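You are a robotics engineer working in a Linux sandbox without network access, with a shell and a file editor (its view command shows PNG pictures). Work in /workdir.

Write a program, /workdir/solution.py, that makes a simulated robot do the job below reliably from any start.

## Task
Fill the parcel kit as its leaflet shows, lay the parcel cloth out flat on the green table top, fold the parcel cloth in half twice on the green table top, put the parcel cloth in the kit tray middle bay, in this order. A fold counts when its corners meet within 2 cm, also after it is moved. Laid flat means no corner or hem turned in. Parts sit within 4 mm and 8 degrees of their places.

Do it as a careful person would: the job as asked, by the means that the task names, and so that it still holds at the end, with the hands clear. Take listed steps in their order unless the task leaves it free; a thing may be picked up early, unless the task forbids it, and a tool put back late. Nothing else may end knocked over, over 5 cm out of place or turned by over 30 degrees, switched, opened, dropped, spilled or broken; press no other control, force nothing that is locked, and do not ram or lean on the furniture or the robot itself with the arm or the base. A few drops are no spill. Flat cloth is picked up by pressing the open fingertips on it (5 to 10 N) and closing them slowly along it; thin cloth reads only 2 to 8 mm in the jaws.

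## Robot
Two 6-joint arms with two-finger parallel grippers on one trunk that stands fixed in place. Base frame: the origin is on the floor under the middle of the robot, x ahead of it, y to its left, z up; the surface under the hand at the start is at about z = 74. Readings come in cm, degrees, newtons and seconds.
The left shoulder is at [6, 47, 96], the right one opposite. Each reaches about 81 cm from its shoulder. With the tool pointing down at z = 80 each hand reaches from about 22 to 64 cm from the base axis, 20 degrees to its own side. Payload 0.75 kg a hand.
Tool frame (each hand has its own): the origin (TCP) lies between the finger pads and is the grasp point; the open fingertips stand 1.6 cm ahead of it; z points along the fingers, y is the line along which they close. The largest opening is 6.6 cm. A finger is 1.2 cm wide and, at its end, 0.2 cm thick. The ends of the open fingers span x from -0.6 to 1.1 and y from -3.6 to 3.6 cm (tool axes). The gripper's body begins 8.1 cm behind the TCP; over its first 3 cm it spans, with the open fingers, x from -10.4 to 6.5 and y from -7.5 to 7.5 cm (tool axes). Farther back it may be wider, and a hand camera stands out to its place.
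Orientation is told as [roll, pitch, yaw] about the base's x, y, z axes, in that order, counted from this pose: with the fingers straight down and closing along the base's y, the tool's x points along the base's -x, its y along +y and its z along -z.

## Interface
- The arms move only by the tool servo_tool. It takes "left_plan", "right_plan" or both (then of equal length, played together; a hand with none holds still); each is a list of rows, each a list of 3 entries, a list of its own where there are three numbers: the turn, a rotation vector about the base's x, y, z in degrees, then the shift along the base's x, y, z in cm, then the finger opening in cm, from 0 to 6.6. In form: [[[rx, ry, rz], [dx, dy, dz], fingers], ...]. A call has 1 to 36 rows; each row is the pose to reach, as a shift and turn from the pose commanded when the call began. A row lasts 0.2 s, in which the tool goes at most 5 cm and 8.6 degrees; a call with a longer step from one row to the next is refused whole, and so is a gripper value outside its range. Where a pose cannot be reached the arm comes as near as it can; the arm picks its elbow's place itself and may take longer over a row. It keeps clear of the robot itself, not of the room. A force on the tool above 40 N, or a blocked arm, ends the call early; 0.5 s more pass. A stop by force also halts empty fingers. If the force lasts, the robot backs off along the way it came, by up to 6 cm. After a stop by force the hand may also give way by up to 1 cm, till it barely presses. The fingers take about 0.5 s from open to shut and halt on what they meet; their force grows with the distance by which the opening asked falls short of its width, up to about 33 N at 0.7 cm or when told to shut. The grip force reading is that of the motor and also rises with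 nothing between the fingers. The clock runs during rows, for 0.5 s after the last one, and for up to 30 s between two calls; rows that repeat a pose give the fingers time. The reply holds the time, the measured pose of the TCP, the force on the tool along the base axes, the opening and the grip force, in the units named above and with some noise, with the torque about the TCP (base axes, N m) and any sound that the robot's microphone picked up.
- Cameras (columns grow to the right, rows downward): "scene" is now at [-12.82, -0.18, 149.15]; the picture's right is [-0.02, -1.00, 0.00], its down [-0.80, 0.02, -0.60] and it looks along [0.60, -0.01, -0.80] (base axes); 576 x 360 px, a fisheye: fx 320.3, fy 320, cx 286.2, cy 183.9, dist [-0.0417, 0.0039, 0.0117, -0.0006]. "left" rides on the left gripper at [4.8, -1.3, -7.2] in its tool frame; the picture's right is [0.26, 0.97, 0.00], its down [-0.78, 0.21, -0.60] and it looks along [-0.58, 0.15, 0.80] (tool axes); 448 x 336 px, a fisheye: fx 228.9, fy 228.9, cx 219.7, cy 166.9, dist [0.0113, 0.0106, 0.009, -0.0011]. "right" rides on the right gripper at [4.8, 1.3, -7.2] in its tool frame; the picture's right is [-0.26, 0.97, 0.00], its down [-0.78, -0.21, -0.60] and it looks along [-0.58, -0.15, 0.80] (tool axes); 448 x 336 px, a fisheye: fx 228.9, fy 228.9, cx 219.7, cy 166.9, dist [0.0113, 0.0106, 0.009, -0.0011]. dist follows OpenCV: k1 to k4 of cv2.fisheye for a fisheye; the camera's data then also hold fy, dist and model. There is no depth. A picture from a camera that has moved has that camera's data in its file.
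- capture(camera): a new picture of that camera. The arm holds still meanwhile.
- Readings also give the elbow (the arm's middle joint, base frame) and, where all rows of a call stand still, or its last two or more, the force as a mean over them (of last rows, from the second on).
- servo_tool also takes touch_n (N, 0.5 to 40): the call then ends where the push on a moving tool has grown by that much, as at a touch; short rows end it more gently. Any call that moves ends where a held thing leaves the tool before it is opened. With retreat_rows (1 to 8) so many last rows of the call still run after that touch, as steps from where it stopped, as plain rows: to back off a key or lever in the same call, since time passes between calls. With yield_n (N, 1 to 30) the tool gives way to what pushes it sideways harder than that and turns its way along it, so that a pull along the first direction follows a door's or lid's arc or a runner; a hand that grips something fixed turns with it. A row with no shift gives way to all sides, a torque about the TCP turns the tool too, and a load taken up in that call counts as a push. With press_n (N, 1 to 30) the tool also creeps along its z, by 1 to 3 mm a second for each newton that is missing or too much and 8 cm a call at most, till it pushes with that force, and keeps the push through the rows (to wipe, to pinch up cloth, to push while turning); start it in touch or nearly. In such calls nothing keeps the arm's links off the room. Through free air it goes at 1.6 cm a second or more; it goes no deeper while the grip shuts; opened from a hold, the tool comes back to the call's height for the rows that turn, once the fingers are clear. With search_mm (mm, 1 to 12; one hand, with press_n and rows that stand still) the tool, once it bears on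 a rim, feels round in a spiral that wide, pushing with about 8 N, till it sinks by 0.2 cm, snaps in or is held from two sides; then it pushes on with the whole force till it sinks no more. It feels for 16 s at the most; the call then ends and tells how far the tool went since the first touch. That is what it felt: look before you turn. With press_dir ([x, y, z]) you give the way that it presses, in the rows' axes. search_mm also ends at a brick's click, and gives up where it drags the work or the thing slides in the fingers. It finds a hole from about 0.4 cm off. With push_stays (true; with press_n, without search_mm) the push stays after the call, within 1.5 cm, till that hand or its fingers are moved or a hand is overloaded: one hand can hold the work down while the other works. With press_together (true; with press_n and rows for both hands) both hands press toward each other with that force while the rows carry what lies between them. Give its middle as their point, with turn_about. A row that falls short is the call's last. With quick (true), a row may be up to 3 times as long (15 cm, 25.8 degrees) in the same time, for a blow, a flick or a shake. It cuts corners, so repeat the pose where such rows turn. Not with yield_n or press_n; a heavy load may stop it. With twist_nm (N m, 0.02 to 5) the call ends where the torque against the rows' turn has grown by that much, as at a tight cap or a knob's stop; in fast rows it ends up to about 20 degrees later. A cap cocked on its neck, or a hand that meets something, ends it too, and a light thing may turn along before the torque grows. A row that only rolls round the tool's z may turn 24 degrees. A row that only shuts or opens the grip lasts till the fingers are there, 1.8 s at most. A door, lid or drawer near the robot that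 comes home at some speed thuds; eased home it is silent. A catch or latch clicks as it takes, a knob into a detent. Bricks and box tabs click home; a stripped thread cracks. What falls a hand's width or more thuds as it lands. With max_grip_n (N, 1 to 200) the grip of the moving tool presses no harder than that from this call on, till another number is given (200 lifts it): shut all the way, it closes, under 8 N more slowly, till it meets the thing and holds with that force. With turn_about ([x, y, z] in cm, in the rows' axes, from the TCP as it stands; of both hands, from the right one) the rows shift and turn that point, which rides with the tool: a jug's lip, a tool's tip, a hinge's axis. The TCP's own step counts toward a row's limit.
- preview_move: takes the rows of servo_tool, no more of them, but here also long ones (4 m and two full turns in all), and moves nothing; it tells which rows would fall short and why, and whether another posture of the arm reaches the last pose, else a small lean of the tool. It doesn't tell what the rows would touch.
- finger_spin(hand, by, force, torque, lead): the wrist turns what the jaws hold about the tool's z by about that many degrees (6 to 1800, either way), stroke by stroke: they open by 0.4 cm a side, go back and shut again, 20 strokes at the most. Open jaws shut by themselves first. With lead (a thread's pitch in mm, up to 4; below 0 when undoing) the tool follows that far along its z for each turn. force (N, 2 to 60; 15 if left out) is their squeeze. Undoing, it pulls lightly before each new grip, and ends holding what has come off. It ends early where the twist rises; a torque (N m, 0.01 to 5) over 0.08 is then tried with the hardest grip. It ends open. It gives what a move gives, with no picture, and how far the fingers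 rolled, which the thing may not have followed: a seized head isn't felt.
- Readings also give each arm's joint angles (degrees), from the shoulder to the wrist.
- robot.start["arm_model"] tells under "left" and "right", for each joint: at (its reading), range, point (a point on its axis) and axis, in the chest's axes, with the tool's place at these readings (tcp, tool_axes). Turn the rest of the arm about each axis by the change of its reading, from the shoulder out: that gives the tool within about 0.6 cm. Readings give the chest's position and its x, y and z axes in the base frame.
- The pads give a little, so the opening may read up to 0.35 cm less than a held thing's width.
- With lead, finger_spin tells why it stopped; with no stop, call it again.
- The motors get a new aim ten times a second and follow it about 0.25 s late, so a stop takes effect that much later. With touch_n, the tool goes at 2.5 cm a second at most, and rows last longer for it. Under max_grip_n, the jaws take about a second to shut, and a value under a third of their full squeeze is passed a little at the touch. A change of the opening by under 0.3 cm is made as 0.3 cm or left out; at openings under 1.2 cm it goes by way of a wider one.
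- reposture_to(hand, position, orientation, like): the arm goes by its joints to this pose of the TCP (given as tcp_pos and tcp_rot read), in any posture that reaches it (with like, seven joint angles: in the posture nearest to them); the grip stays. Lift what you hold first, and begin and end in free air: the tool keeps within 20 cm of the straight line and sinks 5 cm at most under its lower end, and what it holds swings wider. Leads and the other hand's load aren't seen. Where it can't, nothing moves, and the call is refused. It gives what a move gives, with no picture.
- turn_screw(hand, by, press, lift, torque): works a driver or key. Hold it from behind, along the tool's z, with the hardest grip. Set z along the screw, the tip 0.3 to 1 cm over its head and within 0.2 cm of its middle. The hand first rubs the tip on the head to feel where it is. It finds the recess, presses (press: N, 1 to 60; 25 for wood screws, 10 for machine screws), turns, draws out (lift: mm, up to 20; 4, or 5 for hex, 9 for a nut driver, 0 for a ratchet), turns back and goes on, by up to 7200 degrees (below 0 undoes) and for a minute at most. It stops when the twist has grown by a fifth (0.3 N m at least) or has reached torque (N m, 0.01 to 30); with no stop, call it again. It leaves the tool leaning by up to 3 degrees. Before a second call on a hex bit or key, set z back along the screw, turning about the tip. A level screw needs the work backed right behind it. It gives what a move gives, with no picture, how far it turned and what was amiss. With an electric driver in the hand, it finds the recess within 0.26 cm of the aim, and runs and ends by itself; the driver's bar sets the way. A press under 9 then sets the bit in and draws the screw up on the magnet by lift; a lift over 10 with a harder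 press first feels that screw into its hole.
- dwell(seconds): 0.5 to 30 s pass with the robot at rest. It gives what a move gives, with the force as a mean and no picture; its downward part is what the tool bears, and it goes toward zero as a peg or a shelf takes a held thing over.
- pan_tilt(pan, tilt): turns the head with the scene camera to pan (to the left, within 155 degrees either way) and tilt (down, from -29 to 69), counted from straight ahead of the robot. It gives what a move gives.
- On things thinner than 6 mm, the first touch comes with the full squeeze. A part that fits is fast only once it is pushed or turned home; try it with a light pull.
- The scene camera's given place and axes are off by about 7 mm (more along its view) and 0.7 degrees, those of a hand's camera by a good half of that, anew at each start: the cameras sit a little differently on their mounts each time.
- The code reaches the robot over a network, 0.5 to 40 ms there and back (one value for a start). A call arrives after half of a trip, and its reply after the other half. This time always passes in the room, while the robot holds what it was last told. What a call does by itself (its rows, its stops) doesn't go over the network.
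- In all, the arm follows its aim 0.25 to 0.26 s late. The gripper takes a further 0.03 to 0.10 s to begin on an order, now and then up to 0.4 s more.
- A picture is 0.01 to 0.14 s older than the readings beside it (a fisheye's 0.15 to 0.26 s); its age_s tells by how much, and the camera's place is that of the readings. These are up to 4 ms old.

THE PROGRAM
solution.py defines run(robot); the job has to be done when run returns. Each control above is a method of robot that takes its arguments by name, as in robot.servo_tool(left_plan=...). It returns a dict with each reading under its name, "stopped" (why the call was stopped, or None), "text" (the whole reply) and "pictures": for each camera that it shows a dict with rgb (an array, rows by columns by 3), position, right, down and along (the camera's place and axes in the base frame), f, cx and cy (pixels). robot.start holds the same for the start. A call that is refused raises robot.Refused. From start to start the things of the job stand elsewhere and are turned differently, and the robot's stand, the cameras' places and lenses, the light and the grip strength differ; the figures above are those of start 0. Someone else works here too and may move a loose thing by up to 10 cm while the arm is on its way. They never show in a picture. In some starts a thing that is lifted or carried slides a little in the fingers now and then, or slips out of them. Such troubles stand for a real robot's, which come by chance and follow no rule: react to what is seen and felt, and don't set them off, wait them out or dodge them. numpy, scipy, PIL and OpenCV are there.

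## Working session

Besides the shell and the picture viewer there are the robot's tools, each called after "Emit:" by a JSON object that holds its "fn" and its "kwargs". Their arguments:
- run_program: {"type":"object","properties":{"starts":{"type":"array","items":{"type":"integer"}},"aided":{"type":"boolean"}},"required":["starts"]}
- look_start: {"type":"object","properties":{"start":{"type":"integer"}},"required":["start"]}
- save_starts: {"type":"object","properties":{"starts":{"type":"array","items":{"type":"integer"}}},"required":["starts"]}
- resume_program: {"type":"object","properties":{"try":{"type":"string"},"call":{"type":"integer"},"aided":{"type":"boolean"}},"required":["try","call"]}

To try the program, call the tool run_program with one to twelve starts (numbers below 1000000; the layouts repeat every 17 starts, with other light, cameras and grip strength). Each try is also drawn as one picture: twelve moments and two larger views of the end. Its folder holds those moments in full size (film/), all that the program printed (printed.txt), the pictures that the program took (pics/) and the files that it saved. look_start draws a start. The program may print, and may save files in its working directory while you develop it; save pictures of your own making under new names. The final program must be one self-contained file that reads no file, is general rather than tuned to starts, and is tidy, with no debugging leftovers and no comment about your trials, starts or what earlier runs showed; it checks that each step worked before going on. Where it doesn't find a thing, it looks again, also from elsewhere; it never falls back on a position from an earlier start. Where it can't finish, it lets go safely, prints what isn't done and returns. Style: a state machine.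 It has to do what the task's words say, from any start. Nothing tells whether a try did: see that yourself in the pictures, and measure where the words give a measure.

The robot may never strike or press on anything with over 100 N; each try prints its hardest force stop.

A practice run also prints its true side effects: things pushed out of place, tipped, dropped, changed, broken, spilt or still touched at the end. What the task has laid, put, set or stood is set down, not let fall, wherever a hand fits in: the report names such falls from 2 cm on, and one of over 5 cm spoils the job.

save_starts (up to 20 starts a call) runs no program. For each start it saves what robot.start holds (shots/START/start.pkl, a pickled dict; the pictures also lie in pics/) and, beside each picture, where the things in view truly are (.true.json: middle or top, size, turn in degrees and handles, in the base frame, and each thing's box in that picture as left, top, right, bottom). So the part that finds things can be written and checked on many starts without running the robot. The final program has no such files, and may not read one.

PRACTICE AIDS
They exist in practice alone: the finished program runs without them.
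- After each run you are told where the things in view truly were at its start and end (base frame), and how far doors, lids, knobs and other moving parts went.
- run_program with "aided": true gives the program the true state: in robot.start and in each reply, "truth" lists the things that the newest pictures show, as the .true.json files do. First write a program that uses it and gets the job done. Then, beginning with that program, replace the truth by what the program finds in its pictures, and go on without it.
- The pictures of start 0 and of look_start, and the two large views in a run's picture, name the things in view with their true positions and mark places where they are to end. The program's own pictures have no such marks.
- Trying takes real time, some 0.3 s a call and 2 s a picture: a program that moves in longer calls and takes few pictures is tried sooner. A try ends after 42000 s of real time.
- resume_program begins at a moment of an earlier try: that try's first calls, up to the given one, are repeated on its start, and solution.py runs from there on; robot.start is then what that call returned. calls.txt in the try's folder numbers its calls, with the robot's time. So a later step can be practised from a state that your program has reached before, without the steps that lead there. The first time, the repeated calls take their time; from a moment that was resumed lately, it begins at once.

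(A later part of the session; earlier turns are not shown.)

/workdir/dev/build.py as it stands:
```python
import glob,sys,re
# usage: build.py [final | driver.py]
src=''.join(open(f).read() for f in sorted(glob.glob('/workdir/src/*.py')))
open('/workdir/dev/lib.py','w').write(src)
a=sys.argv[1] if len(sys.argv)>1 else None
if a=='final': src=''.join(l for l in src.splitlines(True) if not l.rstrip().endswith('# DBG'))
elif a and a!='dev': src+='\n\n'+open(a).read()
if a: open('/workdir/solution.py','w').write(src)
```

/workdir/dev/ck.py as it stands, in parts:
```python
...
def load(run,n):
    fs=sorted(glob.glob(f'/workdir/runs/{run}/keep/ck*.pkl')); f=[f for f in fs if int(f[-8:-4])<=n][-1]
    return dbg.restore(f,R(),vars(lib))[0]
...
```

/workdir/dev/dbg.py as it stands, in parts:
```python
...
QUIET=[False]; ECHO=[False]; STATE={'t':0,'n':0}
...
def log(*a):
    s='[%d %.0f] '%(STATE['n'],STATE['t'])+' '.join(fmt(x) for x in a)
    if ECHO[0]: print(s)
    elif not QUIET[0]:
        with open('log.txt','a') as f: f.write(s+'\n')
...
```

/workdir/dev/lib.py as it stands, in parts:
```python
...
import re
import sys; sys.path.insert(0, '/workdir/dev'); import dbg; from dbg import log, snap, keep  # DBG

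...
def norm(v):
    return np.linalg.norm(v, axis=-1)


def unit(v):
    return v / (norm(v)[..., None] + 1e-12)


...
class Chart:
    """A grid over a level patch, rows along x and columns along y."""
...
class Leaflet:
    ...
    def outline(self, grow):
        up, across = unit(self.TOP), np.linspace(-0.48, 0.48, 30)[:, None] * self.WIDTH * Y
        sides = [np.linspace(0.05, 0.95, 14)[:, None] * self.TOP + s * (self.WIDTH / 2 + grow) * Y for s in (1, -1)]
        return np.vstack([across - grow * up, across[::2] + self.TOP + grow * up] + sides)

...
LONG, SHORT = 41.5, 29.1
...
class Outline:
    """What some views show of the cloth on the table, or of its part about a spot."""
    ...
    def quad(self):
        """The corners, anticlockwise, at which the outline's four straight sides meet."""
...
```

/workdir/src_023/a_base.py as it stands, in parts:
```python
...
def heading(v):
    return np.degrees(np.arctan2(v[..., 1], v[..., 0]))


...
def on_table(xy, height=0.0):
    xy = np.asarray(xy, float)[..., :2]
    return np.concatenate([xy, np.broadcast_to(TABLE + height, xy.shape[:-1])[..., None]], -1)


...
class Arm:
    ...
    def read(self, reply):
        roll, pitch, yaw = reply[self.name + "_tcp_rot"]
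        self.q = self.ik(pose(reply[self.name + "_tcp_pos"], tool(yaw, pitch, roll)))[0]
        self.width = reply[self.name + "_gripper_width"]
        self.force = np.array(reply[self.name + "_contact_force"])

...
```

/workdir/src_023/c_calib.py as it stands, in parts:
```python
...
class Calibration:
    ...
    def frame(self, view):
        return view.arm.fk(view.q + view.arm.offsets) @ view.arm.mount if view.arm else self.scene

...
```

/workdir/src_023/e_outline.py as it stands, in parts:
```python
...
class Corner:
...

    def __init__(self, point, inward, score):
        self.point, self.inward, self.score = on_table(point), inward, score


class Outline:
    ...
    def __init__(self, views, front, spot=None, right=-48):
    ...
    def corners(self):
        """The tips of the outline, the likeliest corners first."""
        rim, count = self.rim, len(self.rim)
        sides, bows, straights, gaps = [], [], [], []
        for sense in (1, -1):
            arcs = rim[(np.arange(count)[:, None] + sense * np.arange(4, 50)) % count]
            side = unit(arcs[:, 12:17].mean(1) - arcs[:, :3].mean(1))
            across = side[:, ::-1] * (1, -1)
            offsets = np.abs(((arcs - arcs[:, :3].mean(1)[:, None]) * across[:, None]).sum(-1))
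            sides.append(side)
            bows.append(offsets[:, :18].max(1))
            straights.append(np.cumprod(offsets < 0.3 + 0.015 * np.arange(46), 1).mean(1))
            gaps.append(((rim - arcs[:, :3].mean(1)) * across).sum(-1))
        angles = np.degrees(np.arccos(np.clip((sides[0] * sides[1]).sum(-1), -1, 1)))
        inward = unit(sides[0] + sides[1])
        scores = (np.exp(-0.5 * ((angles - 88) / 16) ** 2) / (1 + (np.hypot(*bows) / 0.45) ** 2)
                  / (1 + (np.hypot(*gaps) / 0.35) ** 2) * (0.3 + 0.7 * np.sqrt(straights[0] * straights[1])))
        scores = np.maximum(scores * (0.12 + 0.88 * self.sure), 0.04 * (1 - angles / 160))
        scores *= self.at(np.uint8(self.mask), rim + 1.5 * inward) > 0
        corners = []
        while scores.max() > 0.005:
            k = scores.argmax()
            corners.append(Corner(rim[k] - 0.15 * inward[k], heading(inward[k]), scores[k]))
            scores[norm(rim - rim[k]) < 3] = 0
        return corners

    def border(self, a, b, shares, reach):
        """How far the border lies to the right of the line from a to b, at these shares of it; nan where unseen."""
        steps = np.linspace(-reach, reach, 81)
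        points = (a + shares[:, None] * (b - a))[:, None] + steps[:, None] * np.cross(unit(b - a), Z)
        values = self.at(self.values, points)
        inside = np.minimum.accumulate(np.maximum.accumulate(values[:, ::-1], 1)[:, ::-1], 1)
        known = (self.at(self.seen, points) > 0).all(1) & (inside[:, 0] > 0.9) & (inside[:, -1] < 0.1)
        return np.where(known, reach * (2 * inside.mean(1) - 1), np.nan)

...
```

```bash
cd /workdir && python3 dev/build.py && cat > dev/t55.py <<'EOF'
# collects the outlines of unfolded cloth, with the truth, from runs into dev/outlines.pkl
from ck import *
import re,os
out=pickle.load(open('/workdir/dev/outlines.pkl','rb')) if os.path.exists('/workdir/dev/outlines.pkl') else {}
for run in sys.argv[1:]:
  for d in sorted(glob.glob(f'/workdir/runs/{run}_start*')):
    name=d.split('/')[-1]; last=''; C=None
    for l in open(d+'/log.txt'):
        n=int(l[1:].split()[0]) if l[0]=='[' else 0
        if 'TRUE look' in l: C=np.array([[float(x) for x in g.split()] for g in re.findall(r'\(([-\d. ]+)\)',l)[:4]]); op=float(l.split('open')[1].split()[0]); m=n
        elif ' STATE ' in l:
            st=l.split('STATE ')[1].split(' CHECK')[0]
            if C is not None and m==n:
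                c=load(name,n).cloth
                out[name,n]=dict(o=c.outline.__dict__|{'chart':c.outline.chart.__dict__},C=C,open=op,after=last,next=st,front=c.finder.front,board=c.board,wall=c.wall,spans=list(c.spans)); C=None
            if st=='fold': break
            if st!='inspect': last=st
pickle.dump(out,open('/workdir/dev/outlines.pkl','wb')); print(len(out))
EOF
cat > dev/ol.py <<'EOF'
# the collected outlines: for key,o,d in outlines()
import sys,pickle; sys.path.insert(0,'/workdir/dev')
import dbg; dbg.QUIET[0]=True
from lib import *
def outlines(pat=''):
    for key,d in pickle.load(open('/workdir/dev/outlines.pkl','rb')).items():
        if pat in key[0]:
            o=Outline.__new__(Outline); o.__dict__.update(d['o']); ch=Chart.__new__(Chart); ch.__dict__.update(o.chart); o.chart=ch
            yield '%s %d'%(key[0].replace('_start',' '),key[1]),o,d
RR=np.array([(-14.6,20.6),(14.6,20.6),(14.6,-20.6),(-14.6,-20.6)])
def errors(C):
    best=None; C=C[:,:2]
    for M in (RR,RR*(1,-1)):
        for drop in (None,0,1,2,3):
            k=[i for i in range(4) if i!=drop]; a=M[k]-M[k].mean(0); b=C[k]-C[k].mean(0)
            t=np.arctan2((a[:,0]*b[:,1]-a[:,1]*b[:,0]).sum(),(a*b).sum()); Q=np.array([[np.cos(t),-np.sin(t)],[np.sin(t),np.cos(t)]])
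            d=((M-M[k].mean(0))@Q.T+C[k].mean(0)-C)@Q*np.sign(M); s=np.minimum(norm(d),1.2).sum()
            if best is None or s<best[0]: best=(s,d)
    return best[1]
EOF
cd dev && time python3 t55.py 021 022 && python3 - <<'EOF'
from ol import *
for key,o,d in outlines():
    if d['open']<0.88: continue
    q=o.quad(); e=errors(d['C']); order=[norm(q[:,:2]-c[:2]).argmin() for c in d['C']]
    sides=norm(np.roll(q,-1,0)-q); dep=[]
    for k in order:
        u=unit(unit(q[k-1]-q[k])+unit(q[k-3]-q[k]))[:2]; r=o.rim-q[k,:2]; near=norm(r)<7; dep.append(np.sort(r[near]@u)[1] if near.sum()>2 else 9)
    print(key,'%.2f'%d['open'],'err',' '.join('%3.1f%s'%(norm(x),'^' if c[2]>74.45 else ' ') for x,c in zip(e,d['C'])),'| dep',' '.join('%4.1f'%x for x in dep),'| sides',' '.join('%.1f'%x for x in sorted(sides)),'area %.3f'%(o.area/LONG/SHORT))
EOF
```

```text
153
021 75 479 0.95 err 0.5^ 0.4  6.2  0.5  | dep  0.7  1.0  3.1  0.5 | sides 29.1 29.3 40.9 41.9 area 0.979
021 75 507 0.95 err 0.7^ 1.1  2.7  0.4  | dep  1.6  0.5  0.9  0.9 | sides 29.0 29.4 40.1 41.8 area 0.971
021 75 524 0.95 err 0.6^ 1.0  2.8  0.4  | dep  1.6  0.4  1.1  1.0 | sides 29.3 29.5 39.7 42.1 area 0.974
021 75 549 0.94 err 0.5^ 0.4  0.1^ 2.7  | dep -0.1  0.8  0.8  1.1 | sides 27.9 28.5 41.0 41.6 area 0.957
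021 75 559 0.96 err 0.5^ 0.5  0.1^ 2.5  | dep -0.1  0.8  0.9  1.5 | sides 28.2 29.3 40.9 41.8 area 0.978
021 75 592 0.98 err 0.3^ 0.6  0.2^ 0.5^ | dep  0.5 -0.3  0.6  0.8 | sides 28.6 30.1 40.6 41.9 area 0.999
021 75 610 0.98 err 0.1^ 0.9  0.1^ 0.1^ | dep  0.5 -0.1  0.4  0.6 | sides 29.0 29.8 40.4 41.7 area 0.996
021 76 374 0.98 err 0.6^ 0.0  0.0  0.1  | dep  0.3  0.5  0.7 -0.0 | sides 30.1 30.2 41.2 41.5 area 1.010
021 76 390 0.98 err 0.1  0.0  0.1  0.3  | dep -0.1  0.6  0.9  0.3 | sides 30.1 30.3 41.1 41.2 area 1.004
021 77 512 0.96 err 0.6^ 0.8  1.4^ 5.7^ | dep  1.0  0.6  1.0  4.7 | sides 28.7 29.5 40.8 42.0 area 0.973
021 77 538 0.96 err 0.2^ 0.2  0.1^ 5.9^ | dep  1.0  0.7  1.0  4.1 | sides 29.2 29.4 41.3 41.9 area 0.984
021 78 419 0.97 err 0.1  0.4  0.7^ 0.7  | dep  0.9  0.0  0.8  0.9 | sides 28.8 28.8 40.9 41.3 area 0.974
021 78 435 0.97 err 0.1  0.4  0.3^ 0.4  | dep  1.0  0.0  0.3  0.8 | sides 28.9 29.1 41.0 41.2 area 0.983
021 80 446 0.96 err 0.2  3.0  0.4  0.4  | dep  0.2  2.4  0.5  1.3 | sides 28.9 29.1 41.3 41.5 area 0.960
021 80 468 0.96 err 0.1  3.0  0.2  0.3  | dep  0.1  2.6  0.3  0.5 | sides 29.4 29.6 40.8 40.9 area 0.967
021 80 493 0.97 err 0.3^ 1.6  0.4  0.6  | dep  0.4  1.4  1.0  1.3 | sides 29.5 29.8 40.7 41.2 area 0.989
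021 80 509 0.96 err 0.4^ 0.4  0.1  1.4  | dep  0.2  1.1  0.9  0.7 | sides 29.4 29.5 40.0 41.5 area 0.988
021 81 484 0.91 err 8.6  1.5  0.2^ 1.3^ | dep  4.3  0.7  1.5  1.2 | sides 28.8 29.1 40.2 41.6 area 0.927
021 81 538 0.95 err 1.8^ 0.5  0.1  0.5^ | dep  2.1  0.4  0.4  0.5 | sides 28.5 28.6 41.0 41.6 area 0.969
021 81 560 0.96 err 1.5^ 0.4  0.2  0.6^ | dep  1.3  0.3  0.3  0.3 | sides 28.5 28.9 40.5 41.7 area 0.972
021 82 378 0.97 err 0.3  0.4  0.2  2.5  | dep  0.1  0.0  0.5  0.5 | sides 28.8 29.9 40.2 40.9 area 0.989
021 82 389 0.96 err 0.2  0.4  0.2  2.7  | dep  0.1  0.2  0.4  1.1 | sides 28.7 29.8 40.1 40.7 area 0.980
021 82 421 0.99 err 0.2  0.0  0.2^ 0.2  | dep  0.4 -0.3  0.7  0.6 | sides 28.6 30.0 41.2 41.2 area 0.999
021 82 435 0.98 err 0.3  0.1  0.3  0.3  | dep  0.6 -0.2  0.4  0.8 | sides 28.8 29.8 40.7 41.4 area 0.993
021 83 405 0.90 err 0.1  2.0  2.0  5.6  | dep  1.0  0.6  0.1  3.4 | sides 28.4 29.7 38.3 39.7 area 0.914
021 83 435 0.93 err 0.2^ 0.5  0.6  2.7^ | dep  0.3  0.3  0.8  2.5 | sides 27.4 28.9 40.8 41.3 area 0.943
021 83 458 0.96 err 0.1^ 0.1  0.1^ 1.3^ | dep  0.7 -0.3  0.5  1.4 | sides 28.6 29.1 40.9 41.1 area 0.975
021 83 474 0.95 err 0.1^ 0.7  0.1  0.8^ | dep  0.7 -0.3  0.3  1.2 | sides 28.5 29.1 40.5 41.1 area 0.969
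021 84 383 0.93 err 6.1  0.4  0.4  0.5  | dep  3.9  0.7  0.4  0.1 | sides 28.7 29.5 40.7 40.7 area 0.917
021 84 399 0.93 err 6.1  0.4  0.4  0.5  | dep  3.7  0.8  0.4  0.2 | sides 28.2 29.5 40.7 40.8 area 0.918
021 84 424 0.93 err 3.9  1.1  0.8  0.3  | dep  2.4  0.7  0.2  0.4 | sides 28.3 29.0 40.1 41.2 area 0.951
021 84 446 0.95 err 3.1  0.6  0.4  0.2  | dep  1.6  0.5  0.3  0.1 | sides 28.3 29.0 40.5 41.3 area 0.962
021 84 469 0.95 err 3.0  0.3  0.3  3.3  | dep  0.2  0.6  0.7  1.3 | sides 28.7 29.9 39.1 41.5 area 0.964
021 84 479 0.96 err 3.1  0.4  0.5  0.5  | dep  0.8  0.6  0.6  0.5 | sides 28.9 29.7 40.3 41.2 area 0.981
021 85 461 0.91 err 0.1  0.5  5.7  0.5  | dep  0.6  1.6  3.8  0.5 | sides 29.4 29.5 40.4 42.1 area 0.934
021 85 489 0.98 err 0.1  0.3  1.1^ 0.3  | dep  0.4  2.0 -0.3  2.0 | sides 29.4 30.0 43.8 44.0 area 1.011
021 85 517 0.97 err 0.2  0.3  0.9^ 0.2  | dep  0.5  2.0  0.6  0.1 | sides 29.3 30.4 40.8 41.7 area 1.001
021 85 530 0.96 err 0.4  0.3  0.7^ 0.6  | dep  0.3  2.0  0.2  0.3 | sides 29.5 29.5 41.4 41.4 area 1.003
021 86 419 0.95 err 0.2  2.6  0.2  0.3  | dep  0.7  1.7  0.7  0.5 | sides 28.7 29.2 40.4 41.5 area 0.975
021 86 432 0.97 err 0.1  0.8  0.1  0.2  | dep  0.6  0.3  0.2  0.4 | sides 29.1 29.4 40.5 41.5 area 0.990
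022 87 153 0.90 err 0.7  0.2  0.6  4.6  | dep  1.1  3.5  1.0  1.2 | sides 29.7 29.7 42.8 45.3 area 0.963
022 87 181 0.95 err 0.4  0.1  0.4^ 2.0  | dep  0.8  0.5  0.8 -0.6 | sides 28.1 29.9 39.2 41.5 area 0.980
022 87 203 0.93 err 0.3  0.1  0.4  2.7  | dep  0.9  0.6  0.5 -0.1 | sides 28.5 29.7 38.5 41.4 area 0.961
022 87 239 0.93 err 1.4  0.7  0.3^ 0.4  | dep  1.3  0.1  0.6 -0.4 | sides 27.7 30.1 40.2 40.5 area 0.972
022 87 255 0.92 err 0.4  0.6  1.0^ 1.4  | dep  1.2 -0.1  0.4 -0.1 | sides 27.9 29.5 40.1 40.5 area 0.964
022 88 133 0.92 err 0.6  1.9  0.1  0.6^ | dep -0.3  0.1  0.6  0.5 | sides 27.6 29.8 39.1 40.0 area 0.935
022 88 155 0.92 err 0.5  2.3  0.1  0.5^ | dep -0.5  0.9  0.6  0.4 | sides 27.7 29.9 39.7 40.1 area 0.935
022 88 187 0.93 err 0.3^ 2.4  0.3^ 0.3  | dep  0.3  0.5  0.7  0.2 | sides 27.0 29.9 39.9 41.3 area 0.945
022 88 204 0.93 err 0.4  4.9  0.6^ 0.4  | dep  0.8  0.6  0.5  0.7 | sides 27.1 30.0 38.6 41.8 area 0.937
022 88 228 0.94 err 1.4  2.2^ 0.2^ 1.4  | dep  0.4 -0.9  0.7  1.5 | sides 27.9 29.5 40.3 41.2 area 0.969
022 88 244 0.94 err 0.9  2.1^ 0.4^ 0.5  | dep  0.4  0.5  0.7  0.3 | sides 28.0 29.5 39.1 40.7 area 0.948
022 89 160 0.96 err 0.1  0.3  0.4^ 0.5  | dep  0.7  0.6  0.9  0.4 | sides 28.4 29.1 41.4 41.5 area 0.976
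022 89 177 0.94 err 0.0  0.4  0.5^ 0.8  | dep  0.6  0.6  0.7  0.4 | sides 28.2 29.4 40.9 41.1 area 0.966
022 90 162 0.90 err 0.9^ 3.3  0.6  0.7^ | dep  3.2  3.4  0.8  0.2 | sides 26.2 28.0 44.6 45.1 area 0.922
022 90 191 0.96 err 0.5^ 0.1  0.5^ 0.1^ | dep  4.4  3.0  0.7  0.6 | sides 28.9 29.8 46.2 46.3 area 1.014
022 92 139 0.97 err 0.1^ 0.3  0.2  1.2  | dep  0.3  0.7  0.5  0.4 | sides 28.6 29.8 40.4 41.9 area 0.993
022 92 149 0.97 err 0.1^ 0.4  0.6  0.6  | dep  0.1  0.5  0.8  0.1 | sides 29.1 29.6 40.4 41.4 area 0.990
022 93 210 0.89 err 0.9^ 6.1  1.5^ 0.6  | dep  1.9  2.2  2.2  0.7 | sides 27.4 28.5 40.0 40.7 area 0.891
022 93 240 0.97 err 0.2^ 2.4  0.3  0.1  | dep  1.0  1.9  0.6  0.3 | sides 29.0 29.7 40.6 41.8 area 0.988
022 93 262 0.96 err 0.2^ 1.5  0.4  0.4  | dep  0.5  0.4  0.8  0.2 | sides 28.7 30.1 40.2 40.7 area 0.972
022 94 152 0.97 err 0.3^ 2.8  0.3  0.2  | dep  2.3  0.7  0.5  0.4 | sides 29.7 29.8 40.8 41.5 area 0.998
022 94 168 0.98 err 0.1^ 2.5  0.1  0.2  | dep  1.5  1.0  0.5  0.3 | sides 29.6 29.7 41.2 41.5 area 1.003
022 95 173 0.98 err 0.1  2.4  0.1^ 0.2  | dep  2.6  1.0  1.1  2.6 | sides 31.5 32.4 41.0 41.7 area 1.009
022 96 144 0.92 err 0.4^ 0.5  0.2  2.2^ | dep  0.3  0.6  0.4  1.4 | sides 27.4 28.2 41.0 41.4 area 0.935
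022 96 160 0.94 err 0.4  0.5  0.4  2.0^ | dep  0.4  0.6  0.5  3.1 | sides 29.5 29.6 41.0 41.1 area 0.952
022 97 155 0.98 err 0.3^ 2.6  0.4  2.7  | dep  1.0  1.4  0.4  1.5 | sides 29.3 29.8 40.8 41.9 area 1.004
022 97 174 0.98 err 0.2^ 2.6  0.3  2.8  | dep  0.8  1.1  0.6  1.4 | sides 29.2 29.8 40.7 41.8 area 1.001
022 97 200 0.93 err 0.2^ 4.6  0.0  0.3  | dep  1.1  0.6  0.9  1.2 | sides 26.9 30.2 40.3 42.2 area 0.945
022 97 234 0.95 err 1.1^ 6.3^ 0.9  1.9  | dep  0.7  3.0  0.8  1.0 | sides 28.7 29.3 41.2 41.6 area 0.962
022 97 259 0.97 err 0.1^ 4.9^ 0.2^ 0.2  | dep  0.6  1.9  0.8  0.8 | sides 28.5 30.0 41.5 41.6 area 0.996
022 97 269 0.97 err 0.1^ 5.1^ 0.1^ 0.1  | dep  0.8  1.9  0.5  0.8 | sides 28.8 29.8 40.7 41.8 area 0.990
022 98 264 0.89 err 0.6^ 1.3^ 2.6  0.8^ | dep  1.6  1.7 -0.2  0.7 | sides 25.0 29.0 41.1 41.1 area 0.900
real	0m9.640s
user	0m5.174s
sys	0m3.344s
```

```bash
cd /workdir && python3 - <<'EOF'
import re
p='src/e_outline.py'; s=open(p).read()
s=s.replace('''    def __init__(self, point, inward, score):
        self.point, self.inward, self.score = on_table(point), inward, score
''','''    def __init__(self, point, inward, score, index):
        self.point, self.inward, self.score, self.index = on_table(point), inward, score, index
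''').replace("heading(inward[k]), scores[k]))","heading(inward[k]), scores[k], k))")
s=s.replace('''    def border(self, a, b, shares, reach):''','''    def frame(self):
        """The four tips, anticlockwise from the start of a long hem, whose distances along the rim best suit the hems."""
        count, hems, options = len(self.rim), np.array([LONG, SHORT] * 2), []
        for four in itertools.combinations(sorted(self.corners()[:11], key=lambda corner: corner.index), 4):
            for first in (0, 1):
                corners = four[first:] + four[:first]
                points, indices, scores = (np.array(values) for values in zip(*((c.point, c.index, c.score) for c in corners)))
                arcs, chords = (np.roll(indices, -1) - indices) % count * self.STEP, norm(np.roll(points, -1, 0) - points)
                cost = (np.maximum(arcs - hems - 0.5, 0) / 1.5 + np.maximum(hems - 2.5 - arcs, 0) / np.array([4, 12] * 2)
                        + np.maximum(chords - hems - 1.5, 0) * 2 - 0.8 * np.log(scores + 0.03)).sum()
                options.append((cost, corners))
        return min(options, key=lambda entry: entry[0], default=(np.inf, None))

    def border(self, a, b, shares, reach):''')
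open(p,'w').write(s)
EOF
python3 dev/build.py; cd dev; cat > t56.py <<'EOF'
from ol import *
for key,o,d in outlines():
    if not eval(sys.argv[1]): continue
    cost,F=o.frame()
    if F is None: print(key,'none'); continue
    C=d['C'][:,:2]; ks=[norm(C-c.point[:2]).argmin() for c in F]; n=len(o.rim)
    idx=[norm(o.rim-c).argmin() for c in C]
    area=np.sum(o.rim[:,0]*np.roll(o.rim[:,1],-1)-o.rim[:,1]*np.roll(o.rim[:,0],-1))
    print(key,d['after'][:4],'%.2f'%d['open'],'cost %.1f'%cost,' '.join('c%d~%3.1f(%2.0f)'%(k,norm(C[k]-c.point[:2]),100*c.score) for k,c in zip(ks,F)),'| arcs',' '.join('%.0f'%((F[(i+1)%4].index-F[i].index)%n*.2) for i in range(4)),'| true',' '.join('%.0f'%((idx[j]-idx[i])%n*.2) for i,j in ((0,3),(3,2),(2,1),(1,0))),'gap',' '.join('%.1f'%norm(o.rim-c).min() for c in C),'ccw' if area>0 else 'cw')
EOF
python3 t56.py "d['after']=='draw out' or (len(d['spans'])==1 and 32<d['spans'][0]<40 and d['open']<.93 and d['after']=='spread')"
```

```text
021 80 385 spre 0.82 cost 7.3 c2~0.2(75) c1~0.3( 4) c0~1.0(11) c3~0.4(38) | arcs 44 20 42 31 | true 41 31 44 21 gap 0.5 0.1 0.4 0.4 ccw
021 81 354 spre 0.43 cost 10.3 c2~3.2( 4) c0~6.2( 1) c0~3.0(31) c3~1.6( 1) | arcs 38 7 42 25 | true 37 23 70 93 gap 1.6 0.5 0.4 0.4 ccw
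021 83 354 spre 0.46 cost 10.6 c2~1.3( 3) c0~11.9(11) c0~5.3( 8) c3~1.9( 1) | arcs 37 12 38 21 | true 32 23 70 93 gap 2.3 0.5 1.2 0.5 ccw
021 85 399 spre 0.65 cost 7.8 c1~0.2(71) c2~12.9(29) c3~3.1( 4) c0~1.5(19) | arcs 28 30 41 25 | true 87 80 106 97 gap 0.8 0.0 7.3 0.5 ccw
021 86 366 spre 0.68 cost 7.7 c2~0.4(80) c1~0.7( 1) c0~1.4( 1) c3~0.3(12) | arcs 39 19 38 30 | true 36 29 39 22 gap 0.2 0.2 0.3 0.4 ccw
022 87 102 draw 0.59 cost 20.0 c2~0.1(67) c0~5.0( 1) c0~4.0( 4) c3~0.3(37) | arcs 52 27 52 31 | true 75 31 26 30 gap 0.3 0.6 0.2 0.4 ccw
022 88 103 draw 0.63 cost 5.9 c2~0.0(90) c1~3.4( 3) c0~0.5(14) c3~0.2(13) | arcs 37 23 41 29 | true 42 28 32 28 gap 0.3 1.9 0.1 0.2 ccw
022 88 133 spre 0.92 cost 4.4 c2~0.1(62) c1~0.3(51) c0~1.1( 6) c3~0.5(18) | arcs 41 30 41 30 | true 42 30 41 29 gap 0.5 0.4 0.2 0.5 ccw
022 89 138 spre 0.77 cost 6.6 c2~0.1(67) c1~0.4(48) c0~1.3( 3) c3~0.5(15) | arcs 44 17 40 28 | true 39 28 44 17 gap 1.2 0.6 0.2 0.3 ccw
022 90 118 draw 0.63 cost 9.5 c2~0.4( 7) c1~0.3(53) c0~9.0( 4) c3~0.1(71) | arcs 39 26 49 30 | true 37 29 39 38 gap 0.4 0.4 0.1 0.3 ccw
022 90 162 spre 0.90 cost 6.5 c2~0.6(80) c1~0.1(89) c0~0.7(11) c3~1.4(29) | arcs 42 35 42 28 | true 40 28 42 36 gap 0.3 0.1 0.6 1.1 ccw
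022 91 100 draw 0.71 cost 45.5 c2~0.2(68) c1~17.2(13) c0~11.0(13) c3~0.1(31) | arcs 79 40 52 31 | true 38 31 40 92 gap 0.3 0.1 0.3 0.2 ccw
022 91 131 spre 0.86 cost 32.9 c2~0.2(69) c1~11.9(18) c0~5.3( 2) c3~2.8( 1) | arcs 53 52 43 35 | true 41 32 42 68 gap 0.8 1.3 0.3 0.2 ccw
022 92 108 draw 0.69 cost 14.7 c2~0.1(75) c0~4.4( 6) c0~0.2(31) c3~0.2(46) | arcs 51 5 40 31 | true 40 31 38 18 gap 0.3 0.7 0.1 0.3 ccw
022 93 114 draw 0.71 cost 23.6 c2~0.3(58) c1~0.4(15) c0~0.3(20) c3~7.1( 4) | arcs 43 22 47 40 | true 57 30 43 22 gap 0.3 0.4 0.4 0.1 ccw
022 94 103 draw 0.68 cost 6.5 c2~0.3(49) c1~2.7(15) c0~0.4( 5) c3~0.1(39) | arcs 40 20 38 31 | true 38 31 37 23 gap 0.2 0.6 0.3 0.2 ccw
022 94 127 spre 0.80 cost 5.7 c2~0.1(57) c1~0.5(57) c0~4.9( 3) c3~0.6( 8) | arcs 42 21 40 30 | true 36 29 43 26 gap 0.6 0.4 0.2 0.2 ccw
022 95 109 draw 0.61 cost 7.3 c2~0.1(84) c1~1.3( 1) c0~0.3(21) c3~0.2(51) | arcs 35 20 38 31 | true 37 31 35 21 gap 0.4 0.8 0.1 0.2 ccw
022 95 144 spre 0.80 cost 15.8 c2~0.1(73) c1~1.5(10) c0~2.1( 3) c3~1.2( 6) | arcs 44 22 54 29 | true 53 31 43 22 gap 1.3 0.7 0.2 0.5 ccw
022 96 106 draw 0.58 cost 6.5 c2~0.0(58) c1~3.6(16) c0~0.4(11) c3~0.3(53) | arcs 33 20 39 31 | true 39 31 29 24 gap 0.6 0.8 0.2 0.5 ccw
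022 96 144 spre 0.92 cost 5.6 c2~0.1(59) c1~0.3(54) c0~1.4( 7) c3~2.0(11) | arcs 43 31 40 27 | true 40 28 43 30 gap 0.6 0.4 0.2 1.6 ccw
022 97 100 draw 0.67 cost 5.6 c2~0.2(63) c1~1.8( 1) c0~0.2(40) c3~0.3(34) | arcs 40 18 41 30 | true 41 31 38 19 gap 0.3 0.7 0.3 0.2 ccw
022 97 128 spre 0.85 cost 5.6 c2~0.1(86) c1~1.6(12) c0~0.5(50) c3~0.1(56) | arcs 44 19 42 31 | true 42 31 43 20 gap 0.7 0.6 0.2 0.2 ccw
022 98 112 draw 0.53 cost 7.9 c2~0.3(75) c1~6.3( 1) c0~5.2( 4) c3~0.5(19) | arcs 39 7 41 29 | true 36 29 29 22 gap 0.4 0.3 0.0 0.3 ccw
```

```bash
cd /workdir && grep -n "def " src/e_find.py src/f_kit.py | cut -c1-120 | tr '\n' ';' | sed 's/src\/e_find.py://g; s/src\/f_kit.py://g; s/    def //g'; echo; sed -n '/    def track/,/    def trace/p' src/e_find.py | head -90
```

```text
10:__init__(self, rig):;20:loose(self, things):;23:lose(self, thing):;26:overview(self):;39:follow(self, slab, scene):;44:find_heap(self):;53:find_top(self, views):;67:lay(self, thing, T):;76:find_slab(self, thing, view, radius, slack=(0.7, 0.7, 3, 1.5, 1.5, 0.7), reaches=(5, 3, 2, 2), ;89:find_block(self, block, view, radius=12):;111:calibrate(self):;120:    note(view):;129:    sight(goals):;168:free(self, spots, gap, ignore=()):;176:vacant(self, outlines, thing):;182:candidates(self, thing, views, spots, postures):;189:refine(self, thing, views, T):;203:survey(self, views, postures, least):;223:look_around(self, views, postures=None, near=None):;241:track(self, thing, views, fit=True):;257:refresh(self, view):;266:def largest(mask, closing):;6:__init__(self, shape, host, place):;11:T(self):;15:def wide(shape):;19:def holds(arm, shape):;23:def grasps(shape, T):;45:def gripped(shape, held):;56:def carried(shape, before, after):;74:__init__(self, rig, finder):;84:slot(self):;89:picks(self, arm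, thing):;103:seat_pose(self, held, spins):;108:seating(self, helds):;117:free_spots(self, thing):;133:staging(self, arm, thing, held, free):;156:handover(self, block, left_ways):;179:plan(self, thing):;205:options(self):;225:choose(self):;236:spot(self, arm, thing):;247:take(self):;272:grip(self, arm, thing):;287:let_go(self, arm, opening, away=7):;293:block_in_hand(arm, view):;305:part_in_hand(arm, view):;319:    value(fit):;329:inspect(self, arm):;348:pass_block(self):;370:set_down(self, arm):;392:abandon(self, arm):;404:sight_host(self, arm):;422:over(self, arm, spin, height):;427:vantage(self, arm, view, T):;445:sink_in(self, arm, spin):;456:tip_in(self, arm, spin, slack):;463:    tipped(end, past, height, tilt):;481:seat(self):;516:lower(self, arm, goal, within=0.35):;522:press(self, arm, block):;529:shows(self, thing, view):;541:check_slot(self):;
    def track(self, thing, views, fit=True):
        """Finds a loose part again, near its last place or some way off; tells whether it did."""
        shape, lying = thing.shape, not thing.standing
        here = shape.rate(views, thing.T[None])[0]
        found = self.candidates(thing, views, around(thing.middle, 1.2, 0.2), (lying,)) if fit else []
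        if not fit and here > 0.3:
            return True
        if not found or found[0][0] < 0.5:
            wide = self.candidates(thing, views, around(thing.middle, 13, 0.35), (False, True))
            found = [entry for entry in wide if entry[0] > max(0.5, here + 0.3)] or found
        log('track', shape.name, here, [(round(float(s), 2), pos(T)[:2].round(1).tolist(), T[2, 2].round()) for s, T in found])  # DBG
        if not found or found[0][0] < 0.25:
            return False
        self.refine(thing, views, found[0][1])
        return True

    def refresh(self, view):
        """Follows the loose parts that this view shows not to be at their places any more."""
        for thing in self.loose(self.parts):
            if thing.T is not None:
                value, weight = thing.shape.score(view, pos(thing.T)[None], thing.T[None, :3, 2])
                if weight[0] > 0.6 and value[0] < 0.1:
                    self.track(thing, [view], fit=False)


def largest(mask, closing):
    """The largest patch of a mask, without holes."""
    mask = cv2.morphologyEx(np.uint8(mask), cv2.MORPH_CLOSE, np.ones((closing, closing)))
    outlines = cv2.findContours(mask, cv2.RETR_EXTERNAL, cv2.CHAIN_APPROX_NONE)[0]
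    filled = np.zeros_like(mask)
    if outlines:
        cv2.drawContours(filled, [max(outlines, key=cv2.contourArea)], 0, 1, -1)
    return filled > 0
```

```bash
cd /workdir && awk -F'[][ ]' '$2>=166 && $2<=190' runs/021_start79/log.txt | grep -v TEXT | cut -c1-190 | head -40; ls runs/021_start79/ runs/021_start79/pics | head -12 | tr '\n' ' '
```

```text
[166 351] stopped stopped in row 6 (right hand): the held thing left the tool; the commanded pose is now the measured one
[166 351] RETRY a move was stopped: stopped in row 6 (right hand): the held thing left the tool; the commanded pose is now the measured one
[166 351] STATE recover CHECKPOINT 166 24.02 -15.80 351.20
[169 357] slab kit tray 71 0.25 P(32.94 -42.56 76.96|x -0.2|z 0.000 -0.002 1.000)
[169 357] survey ((gum bottle 0.71 (23.40 -13.50)) (gum bottle 0.70 (26.50 -15.10)) (gum bottle 0.56 (21.80 -11.80)) (gum bottle 0.47 (43.40 9.70)) (gum bottle 0.43 (21.20 -12.10)) (gum bott
[169 357] did recover min 21.64
[169 357] STATE take CHECKPOINT 169 24.02 -59.21 357.10
[169 357] plan gum bottle P(22.83 -12.99 74.00|x 0.0|z -0.000 -0.000 1.000) 0.35 right (P(23.03 -12.99 79.50|x -180.0|z 0.000 0.000 -1.000) seat)
[171 364] track gum bottle 0.48 ((0.57 (23.80 -13.60) 1.00))
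[171 364] spot gum bottle P(24.31 -13.71 74.00|x 0.0|z -0.000 -0.000 1.000) [ 1.48 -0.72  0.  ] mine-true [ 0.81 -0.91  2.35] true [23.5, -12.8, 75.6] yaw -124.0 tilt 90
[171 364] did take min 21.92
[171 364] STATE take CHECKPOINT 171 24.01 -12.13 363.50
[171 364] plan gum bottle P(24.31 -13.71 74.00|x 0.0|z -0.000 -0.000 1.000) 0.02 right (P(24.51 -13.71 79.50|x -180.0|z 0.000 0.000 -1.000) seat)
[173 365] track gum bottle 0.53 ((0.61 (24.10 -13.70) 1.00))
[173 365] spot gum bottle P(24.33 -13.69 74.00|x -0.0|z -0.000 -0.000 1.000) [ 0.02  0.02 -0.  ] mine-true [ 0.83 -0.89  2.35] true [23.5, -12.8, 75.6] yaw -124.0 tilt 90
[175 371] grip gum bottle 0.00 3.20 [0.9 2.3 1.5]
[177 375] RETRY the fingers shut to 0.0 cm, not on the gum bottle
[177 375] STATE recover CHECKPOINT 177 24.00 -13.26 374.70
[180 381] slab kit tray 66 0.23 P(32.98 -42.58 76.91|x -0.2|z 0.000 -0.002 1.000)
[180 381] survey ((gum bottle 0.71 (23.40 -13.50)) (gum bottle 0.70 (26.50 -15.10)) (gum bottle 0.56 (21.80 -11.80)) (gum bottle 0.47 (43.00 11.50)) (gum bottle 0.43 (22.90 -13.50)) (gum bot
[180 381] did recover min 22.72
[180 381] STATE take CHECKPOINT 180 24.00 -59.18 380.80
[180 381] plan gum bottle P(22.85 -13.00 74.00|x 0.0|z -0.000 -0.000 1.000) 0.35 right (P(23.05 -13.00 79.50|x -180.0|z 0.000 0.000 -1.000) seat)
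[182 387] track gum bottle 0.47 ((0.56 (23.80 -13.60) 1.00))
[182 387] spot gum bottle P(23.99 -13.47 74.00|x -0.0|z -0.000 -0.000 1.000) [ 1.14 -0.46  0.  ] mine-true [ 0.49 -0.67  2.35] true [23.5, -12.8, 75.6] yaw -124.0 tilt 90
[183 387] track gum bottle 0.46 ((0.57 (24.00 -13.70) 1.00))
[183 387] spot gum bottle P(24.24 -13.67 74.00|x 0.0|z -0.000 -0.000 1.000) [ 0.25 -0.2  -0.  ] mine-true [ 0.74 -0.87  2.35] true [23.5, -12.8, 75.6] yaw -124.0 tilt 90
[185 394] grip gum bottle 0.00 3.20 [0.6 1.5 1.7]
[187 397] RETRY the fingers shut to 0.0 cm, not on the gum bottle
[187 397] STATE recover CHECKPOINT 187 23.99 -13.08 396.80
[190 403] slab kit tray 65 0.23 P(33.01 -42.60 76.87|x -0.2|z -0.000 -0.001 1.000)
[190 403] survey ((gum bottle 0.71 (23.40 -13.50)) (gum bottle 0.70 (26.50 -15.10)) (gum bottle 0.56 (21.80 -11.80)) (gum bottle 0.47 (43.40 9.70)) (gum bottle 0.42 (21.20 -12.10)) (gum bott
[190 403] did recover min 23.71
[190 403] STATE take CHECKPOINT 190 23.99 -59.16 403.00
[190 403] plan gum bottle P(22.78 -12.92 74.00|x -0.0|z -0.000 -0.000 1.000) 0.35 right (P(22.98 -12.92 79.50|x 180.0|z 0.000 0.000 -1.000) seat)
runs/021_start79/: dbg keep log.txt pics printed.txt solution.py  runs/021_start79/pics: 000_left.json 000_left.png 000_right.json 
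```

```bash
cd /workdir && sed -n 182,240p src/e_find.py; sed -n 236,286p src/f_kit.py; ls runs/021_start79/dbg | awk '$1>="0160" && $1<="0190"' | tr '\n' ' '; ls runs/021_start79/pics | grep png | sed -n 25,50p | tr '\n' ' '; cat runs/021_start79/pics/030*.json | head -c 600
```

```text
    def candidates(self, thing, views, spots, postures):
        spots = spots[self.free(spots, 0.5, [thing])]
        outside = TRAY.beside(self.tray.T, spots) > 0.3
        middle_bay = (np.abs(apply(inv(self.tray.T), on_table(spots))[:, :2]) < (12, 9)).all(1)
        found = [entry for lying in postures for entry in thing.shape.search(views, spots[outside | middle_bay & lying], lying)]
        return sorted(found, key=lambda entry: -entry[0])

    def refine(self, thing, views, T):
        """Fits a part that rests on the table or in the tray."""
        shape = thing.shape
        if shape.sides == 4 and T[2, 2] > 0.9 and thing.T is not None and thing.standing:
            T = pose(pos(T), thing.T[:3, :3])
        if TRAY.beside(self.tray.T, apply(T, shape.length / 2 * Z)) < 0:
            T = shifted(T, 0.4 * Z)
        spin = 5 if T[2, 2] < 0.9 or shape.sides == 4 else 0.01
        middle = apply(T, shape.length / 2 * Z)
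        depth = unit((middle - views[-1].eye) * (1, 1, 0))
        fits = [Fit(views, shape, shifted(T, by * depth), (0.01, 0.01, spin, 0.3, 0.3, 0.01), (6, 4, 2), pose(middle))
                for by in ((0, -0.7, 0.7) if len(views) == 1 else (0,))]
        thing.T = max(fits, key=lambda fit: fit.count + 3 * (fit is fits[0])).T

    def survey(self, views, postures, least):
        """Seeks the parts whose places are not known; tells whether all are known now."""
        spots = mesh(*(np.arange(a, b, 0.45) for a, b in zip(self.low, self.high)))
        missing = [t for t in self.loose(self.parts) if t.T is None]
        found = []
        for thing in {t.shape: t for t in missing}.values():
            found += [(score, T, thing.shape) for score, T in
                      self.candidates(thing, views, spots, postures or (thing.shape is WAX,))]
        log('survey', [(s.name, round(float(score), 2), pos(T)[:2].round(1).tolist()) for score, T, s in found])  # DBG
        self.hint = None
        for score, T, shape in sorted(found, key=lambda entry: -entry[0]):
            thing = next((t for t in missing if t.shape is shape and t.T is None), None)
            middle = apply(T, shape.length / 2 * Z)[:2]
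            if thing and self.free(middle[None], 0.5 if score > 0.42 else 2.0)[0]:
                if score > least:
                    self.refine(thing, [view for view in views if view.arm] or views, T)
                elif score > 0.25 and self.hint is None:
                    self.hint = middle
        return all(t.T is not None for t in missing)

    def look_around(self, views, postures=None, near=None):
        """Looks from more and more places until every loose part is found."""
        rig = self.rig
        lookouts = ([near[:2]] if near is not None else []) + list(self.LOOKOUTS)
        for k in range(len(lookouts) + 2):
            if self.survey(views, postures, 0.42 if k < 3 else 0.32):
                return True
            spot = self.hint if self.hint is not None and k in (0, 2) or not lookouts else lookouts.pop(0)
            if spot is None:
                break
            arm = min(rig.arms, key=lambda a: norm(a.shoulder[:2] - spot))
            goal = rig.viewpoint(arm, on_table(spot), 30)
            if goal is not None:
                rig.park(rig.other(arm))
                rig.go(arm, goal)
                views = views[-19:] + [rig.picture(arm)]
        return self.survey(views, (False, True), 0.36)

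    def spot(self, arm, thing):
        """Measures with this hand's camera where a thing on the table is now."""
        finder, view = self.finder, self.rig.picture(arm)
        before = thing.T  # DBG
        if not (finder.track(thing, [view]) if isinstance(thing.shape, Part) else finder.find_block(thing, view)):
            snap('lost', view, [(thing.shape, before)])  # DBG
            finder.lose(thing)
            raise Retry(f"the {thing.shape.name} is not where it was")
        log('spot', thing.shape.name, thing.T, pos(thing.T) - pos(before), dbg.truth(thing)); snap('spot', view, [(thing.shape, thing.T)])  # DBG
        finder.refresh(view)

    def take(self):
        """Picks up the next thing; tells what is to be done with it."""
        rig = self.rig
        thing, (_, arm, grasp, errand) = self.choose()
        shape = thing.shape
        rig.park(rig.other(arm))
        arm.grip = wide(shape)
        rig.go(arm, backed(grasp, 7))
        for _ in range(3):
            before = thing.T
            self.spot(arm, thing)
            change = carried(shape, before, thing.T)
            if change is None:
                return "take"
            grasp = change @ grasp
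            if norm(apply(change, thing.middle) - thing.middle) < 0.6:
                break
        if not np.isfinite(self.rig.effort(arm, grasp[None], backed(grasp, 4)[None], wide(shape), [thing])[0]):
            return "take"
        rig.slide(arm, backed(grasp, 4), grasp, step=2.0)
        self.grip(arm, thing)
        rig.slide(arm, shifted(arm.tcp, 5 * Z), step=2.0)
        self.inspect(arm)
        return errand

    def grip(self, arm, thing):
        self.rig.fingers({arm: 0}, thing.shape.squeeze)
        log('grip', thing.shape.name, arm.width, thing.shape.width, arm.force)  # DBG
        if not holds(arm, thing.shape):
            width = arm.width
            self.let_go(arm, wide(thing.shape))
            if isinstance(thing.shape, Part):
                self.finder.lose(thing)
            raise Retry(f"the fingers shut to {width} cm, not on the {thing.shape.name}")
        T = thing.T
        if not thing.standing and thing.shape.reversible and apply(inv(T), pos(arm.tcp))[2] < thing.shape.length / 2:
            T = T @ pose(thing.shape.length * Z, turn(0, 180))
        arm.load = thing
        arm.held = arm.taken = gripped(thing.shape, inv(arm.tcp) @ T)

0161_spot.jpg 0165_inspect.jpg 0169_recover.jpg 0171_spot.jpg 0173_spot.jpg 0180_recover.jpg 0182_spot.jpg 0183_spot.jpg 056_left.png 060_right.png 068_right.png 072_right.png 078_right.png 080_right.png 087_right.png 093_right.png 097_left.png 102_left.png 104_left.png 108_right.png 115_right.png 119_right.png 127_right.png 133_right.png 136_right.png 140_right.png 142_right.png 153_right.png 157_left.png 161_left.png 163_left.png 172_right.png 176_right.png 178_right.png {"position": [37.53, 31.73, 105.66], "right": [0.6295, -0.7764, 0.0301], "down": [-0.6731, -0.5256, 0.5201], "along": [-0.388, -0.3477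, -0.8535], "f": 228.9, "cx": 219.7, "cy": 166.9, "fy": 228.9, "dist": [0.0113, 0.0106, 0.009, -0.0011], "model": "fisheye", "age_s": 0.192}
```

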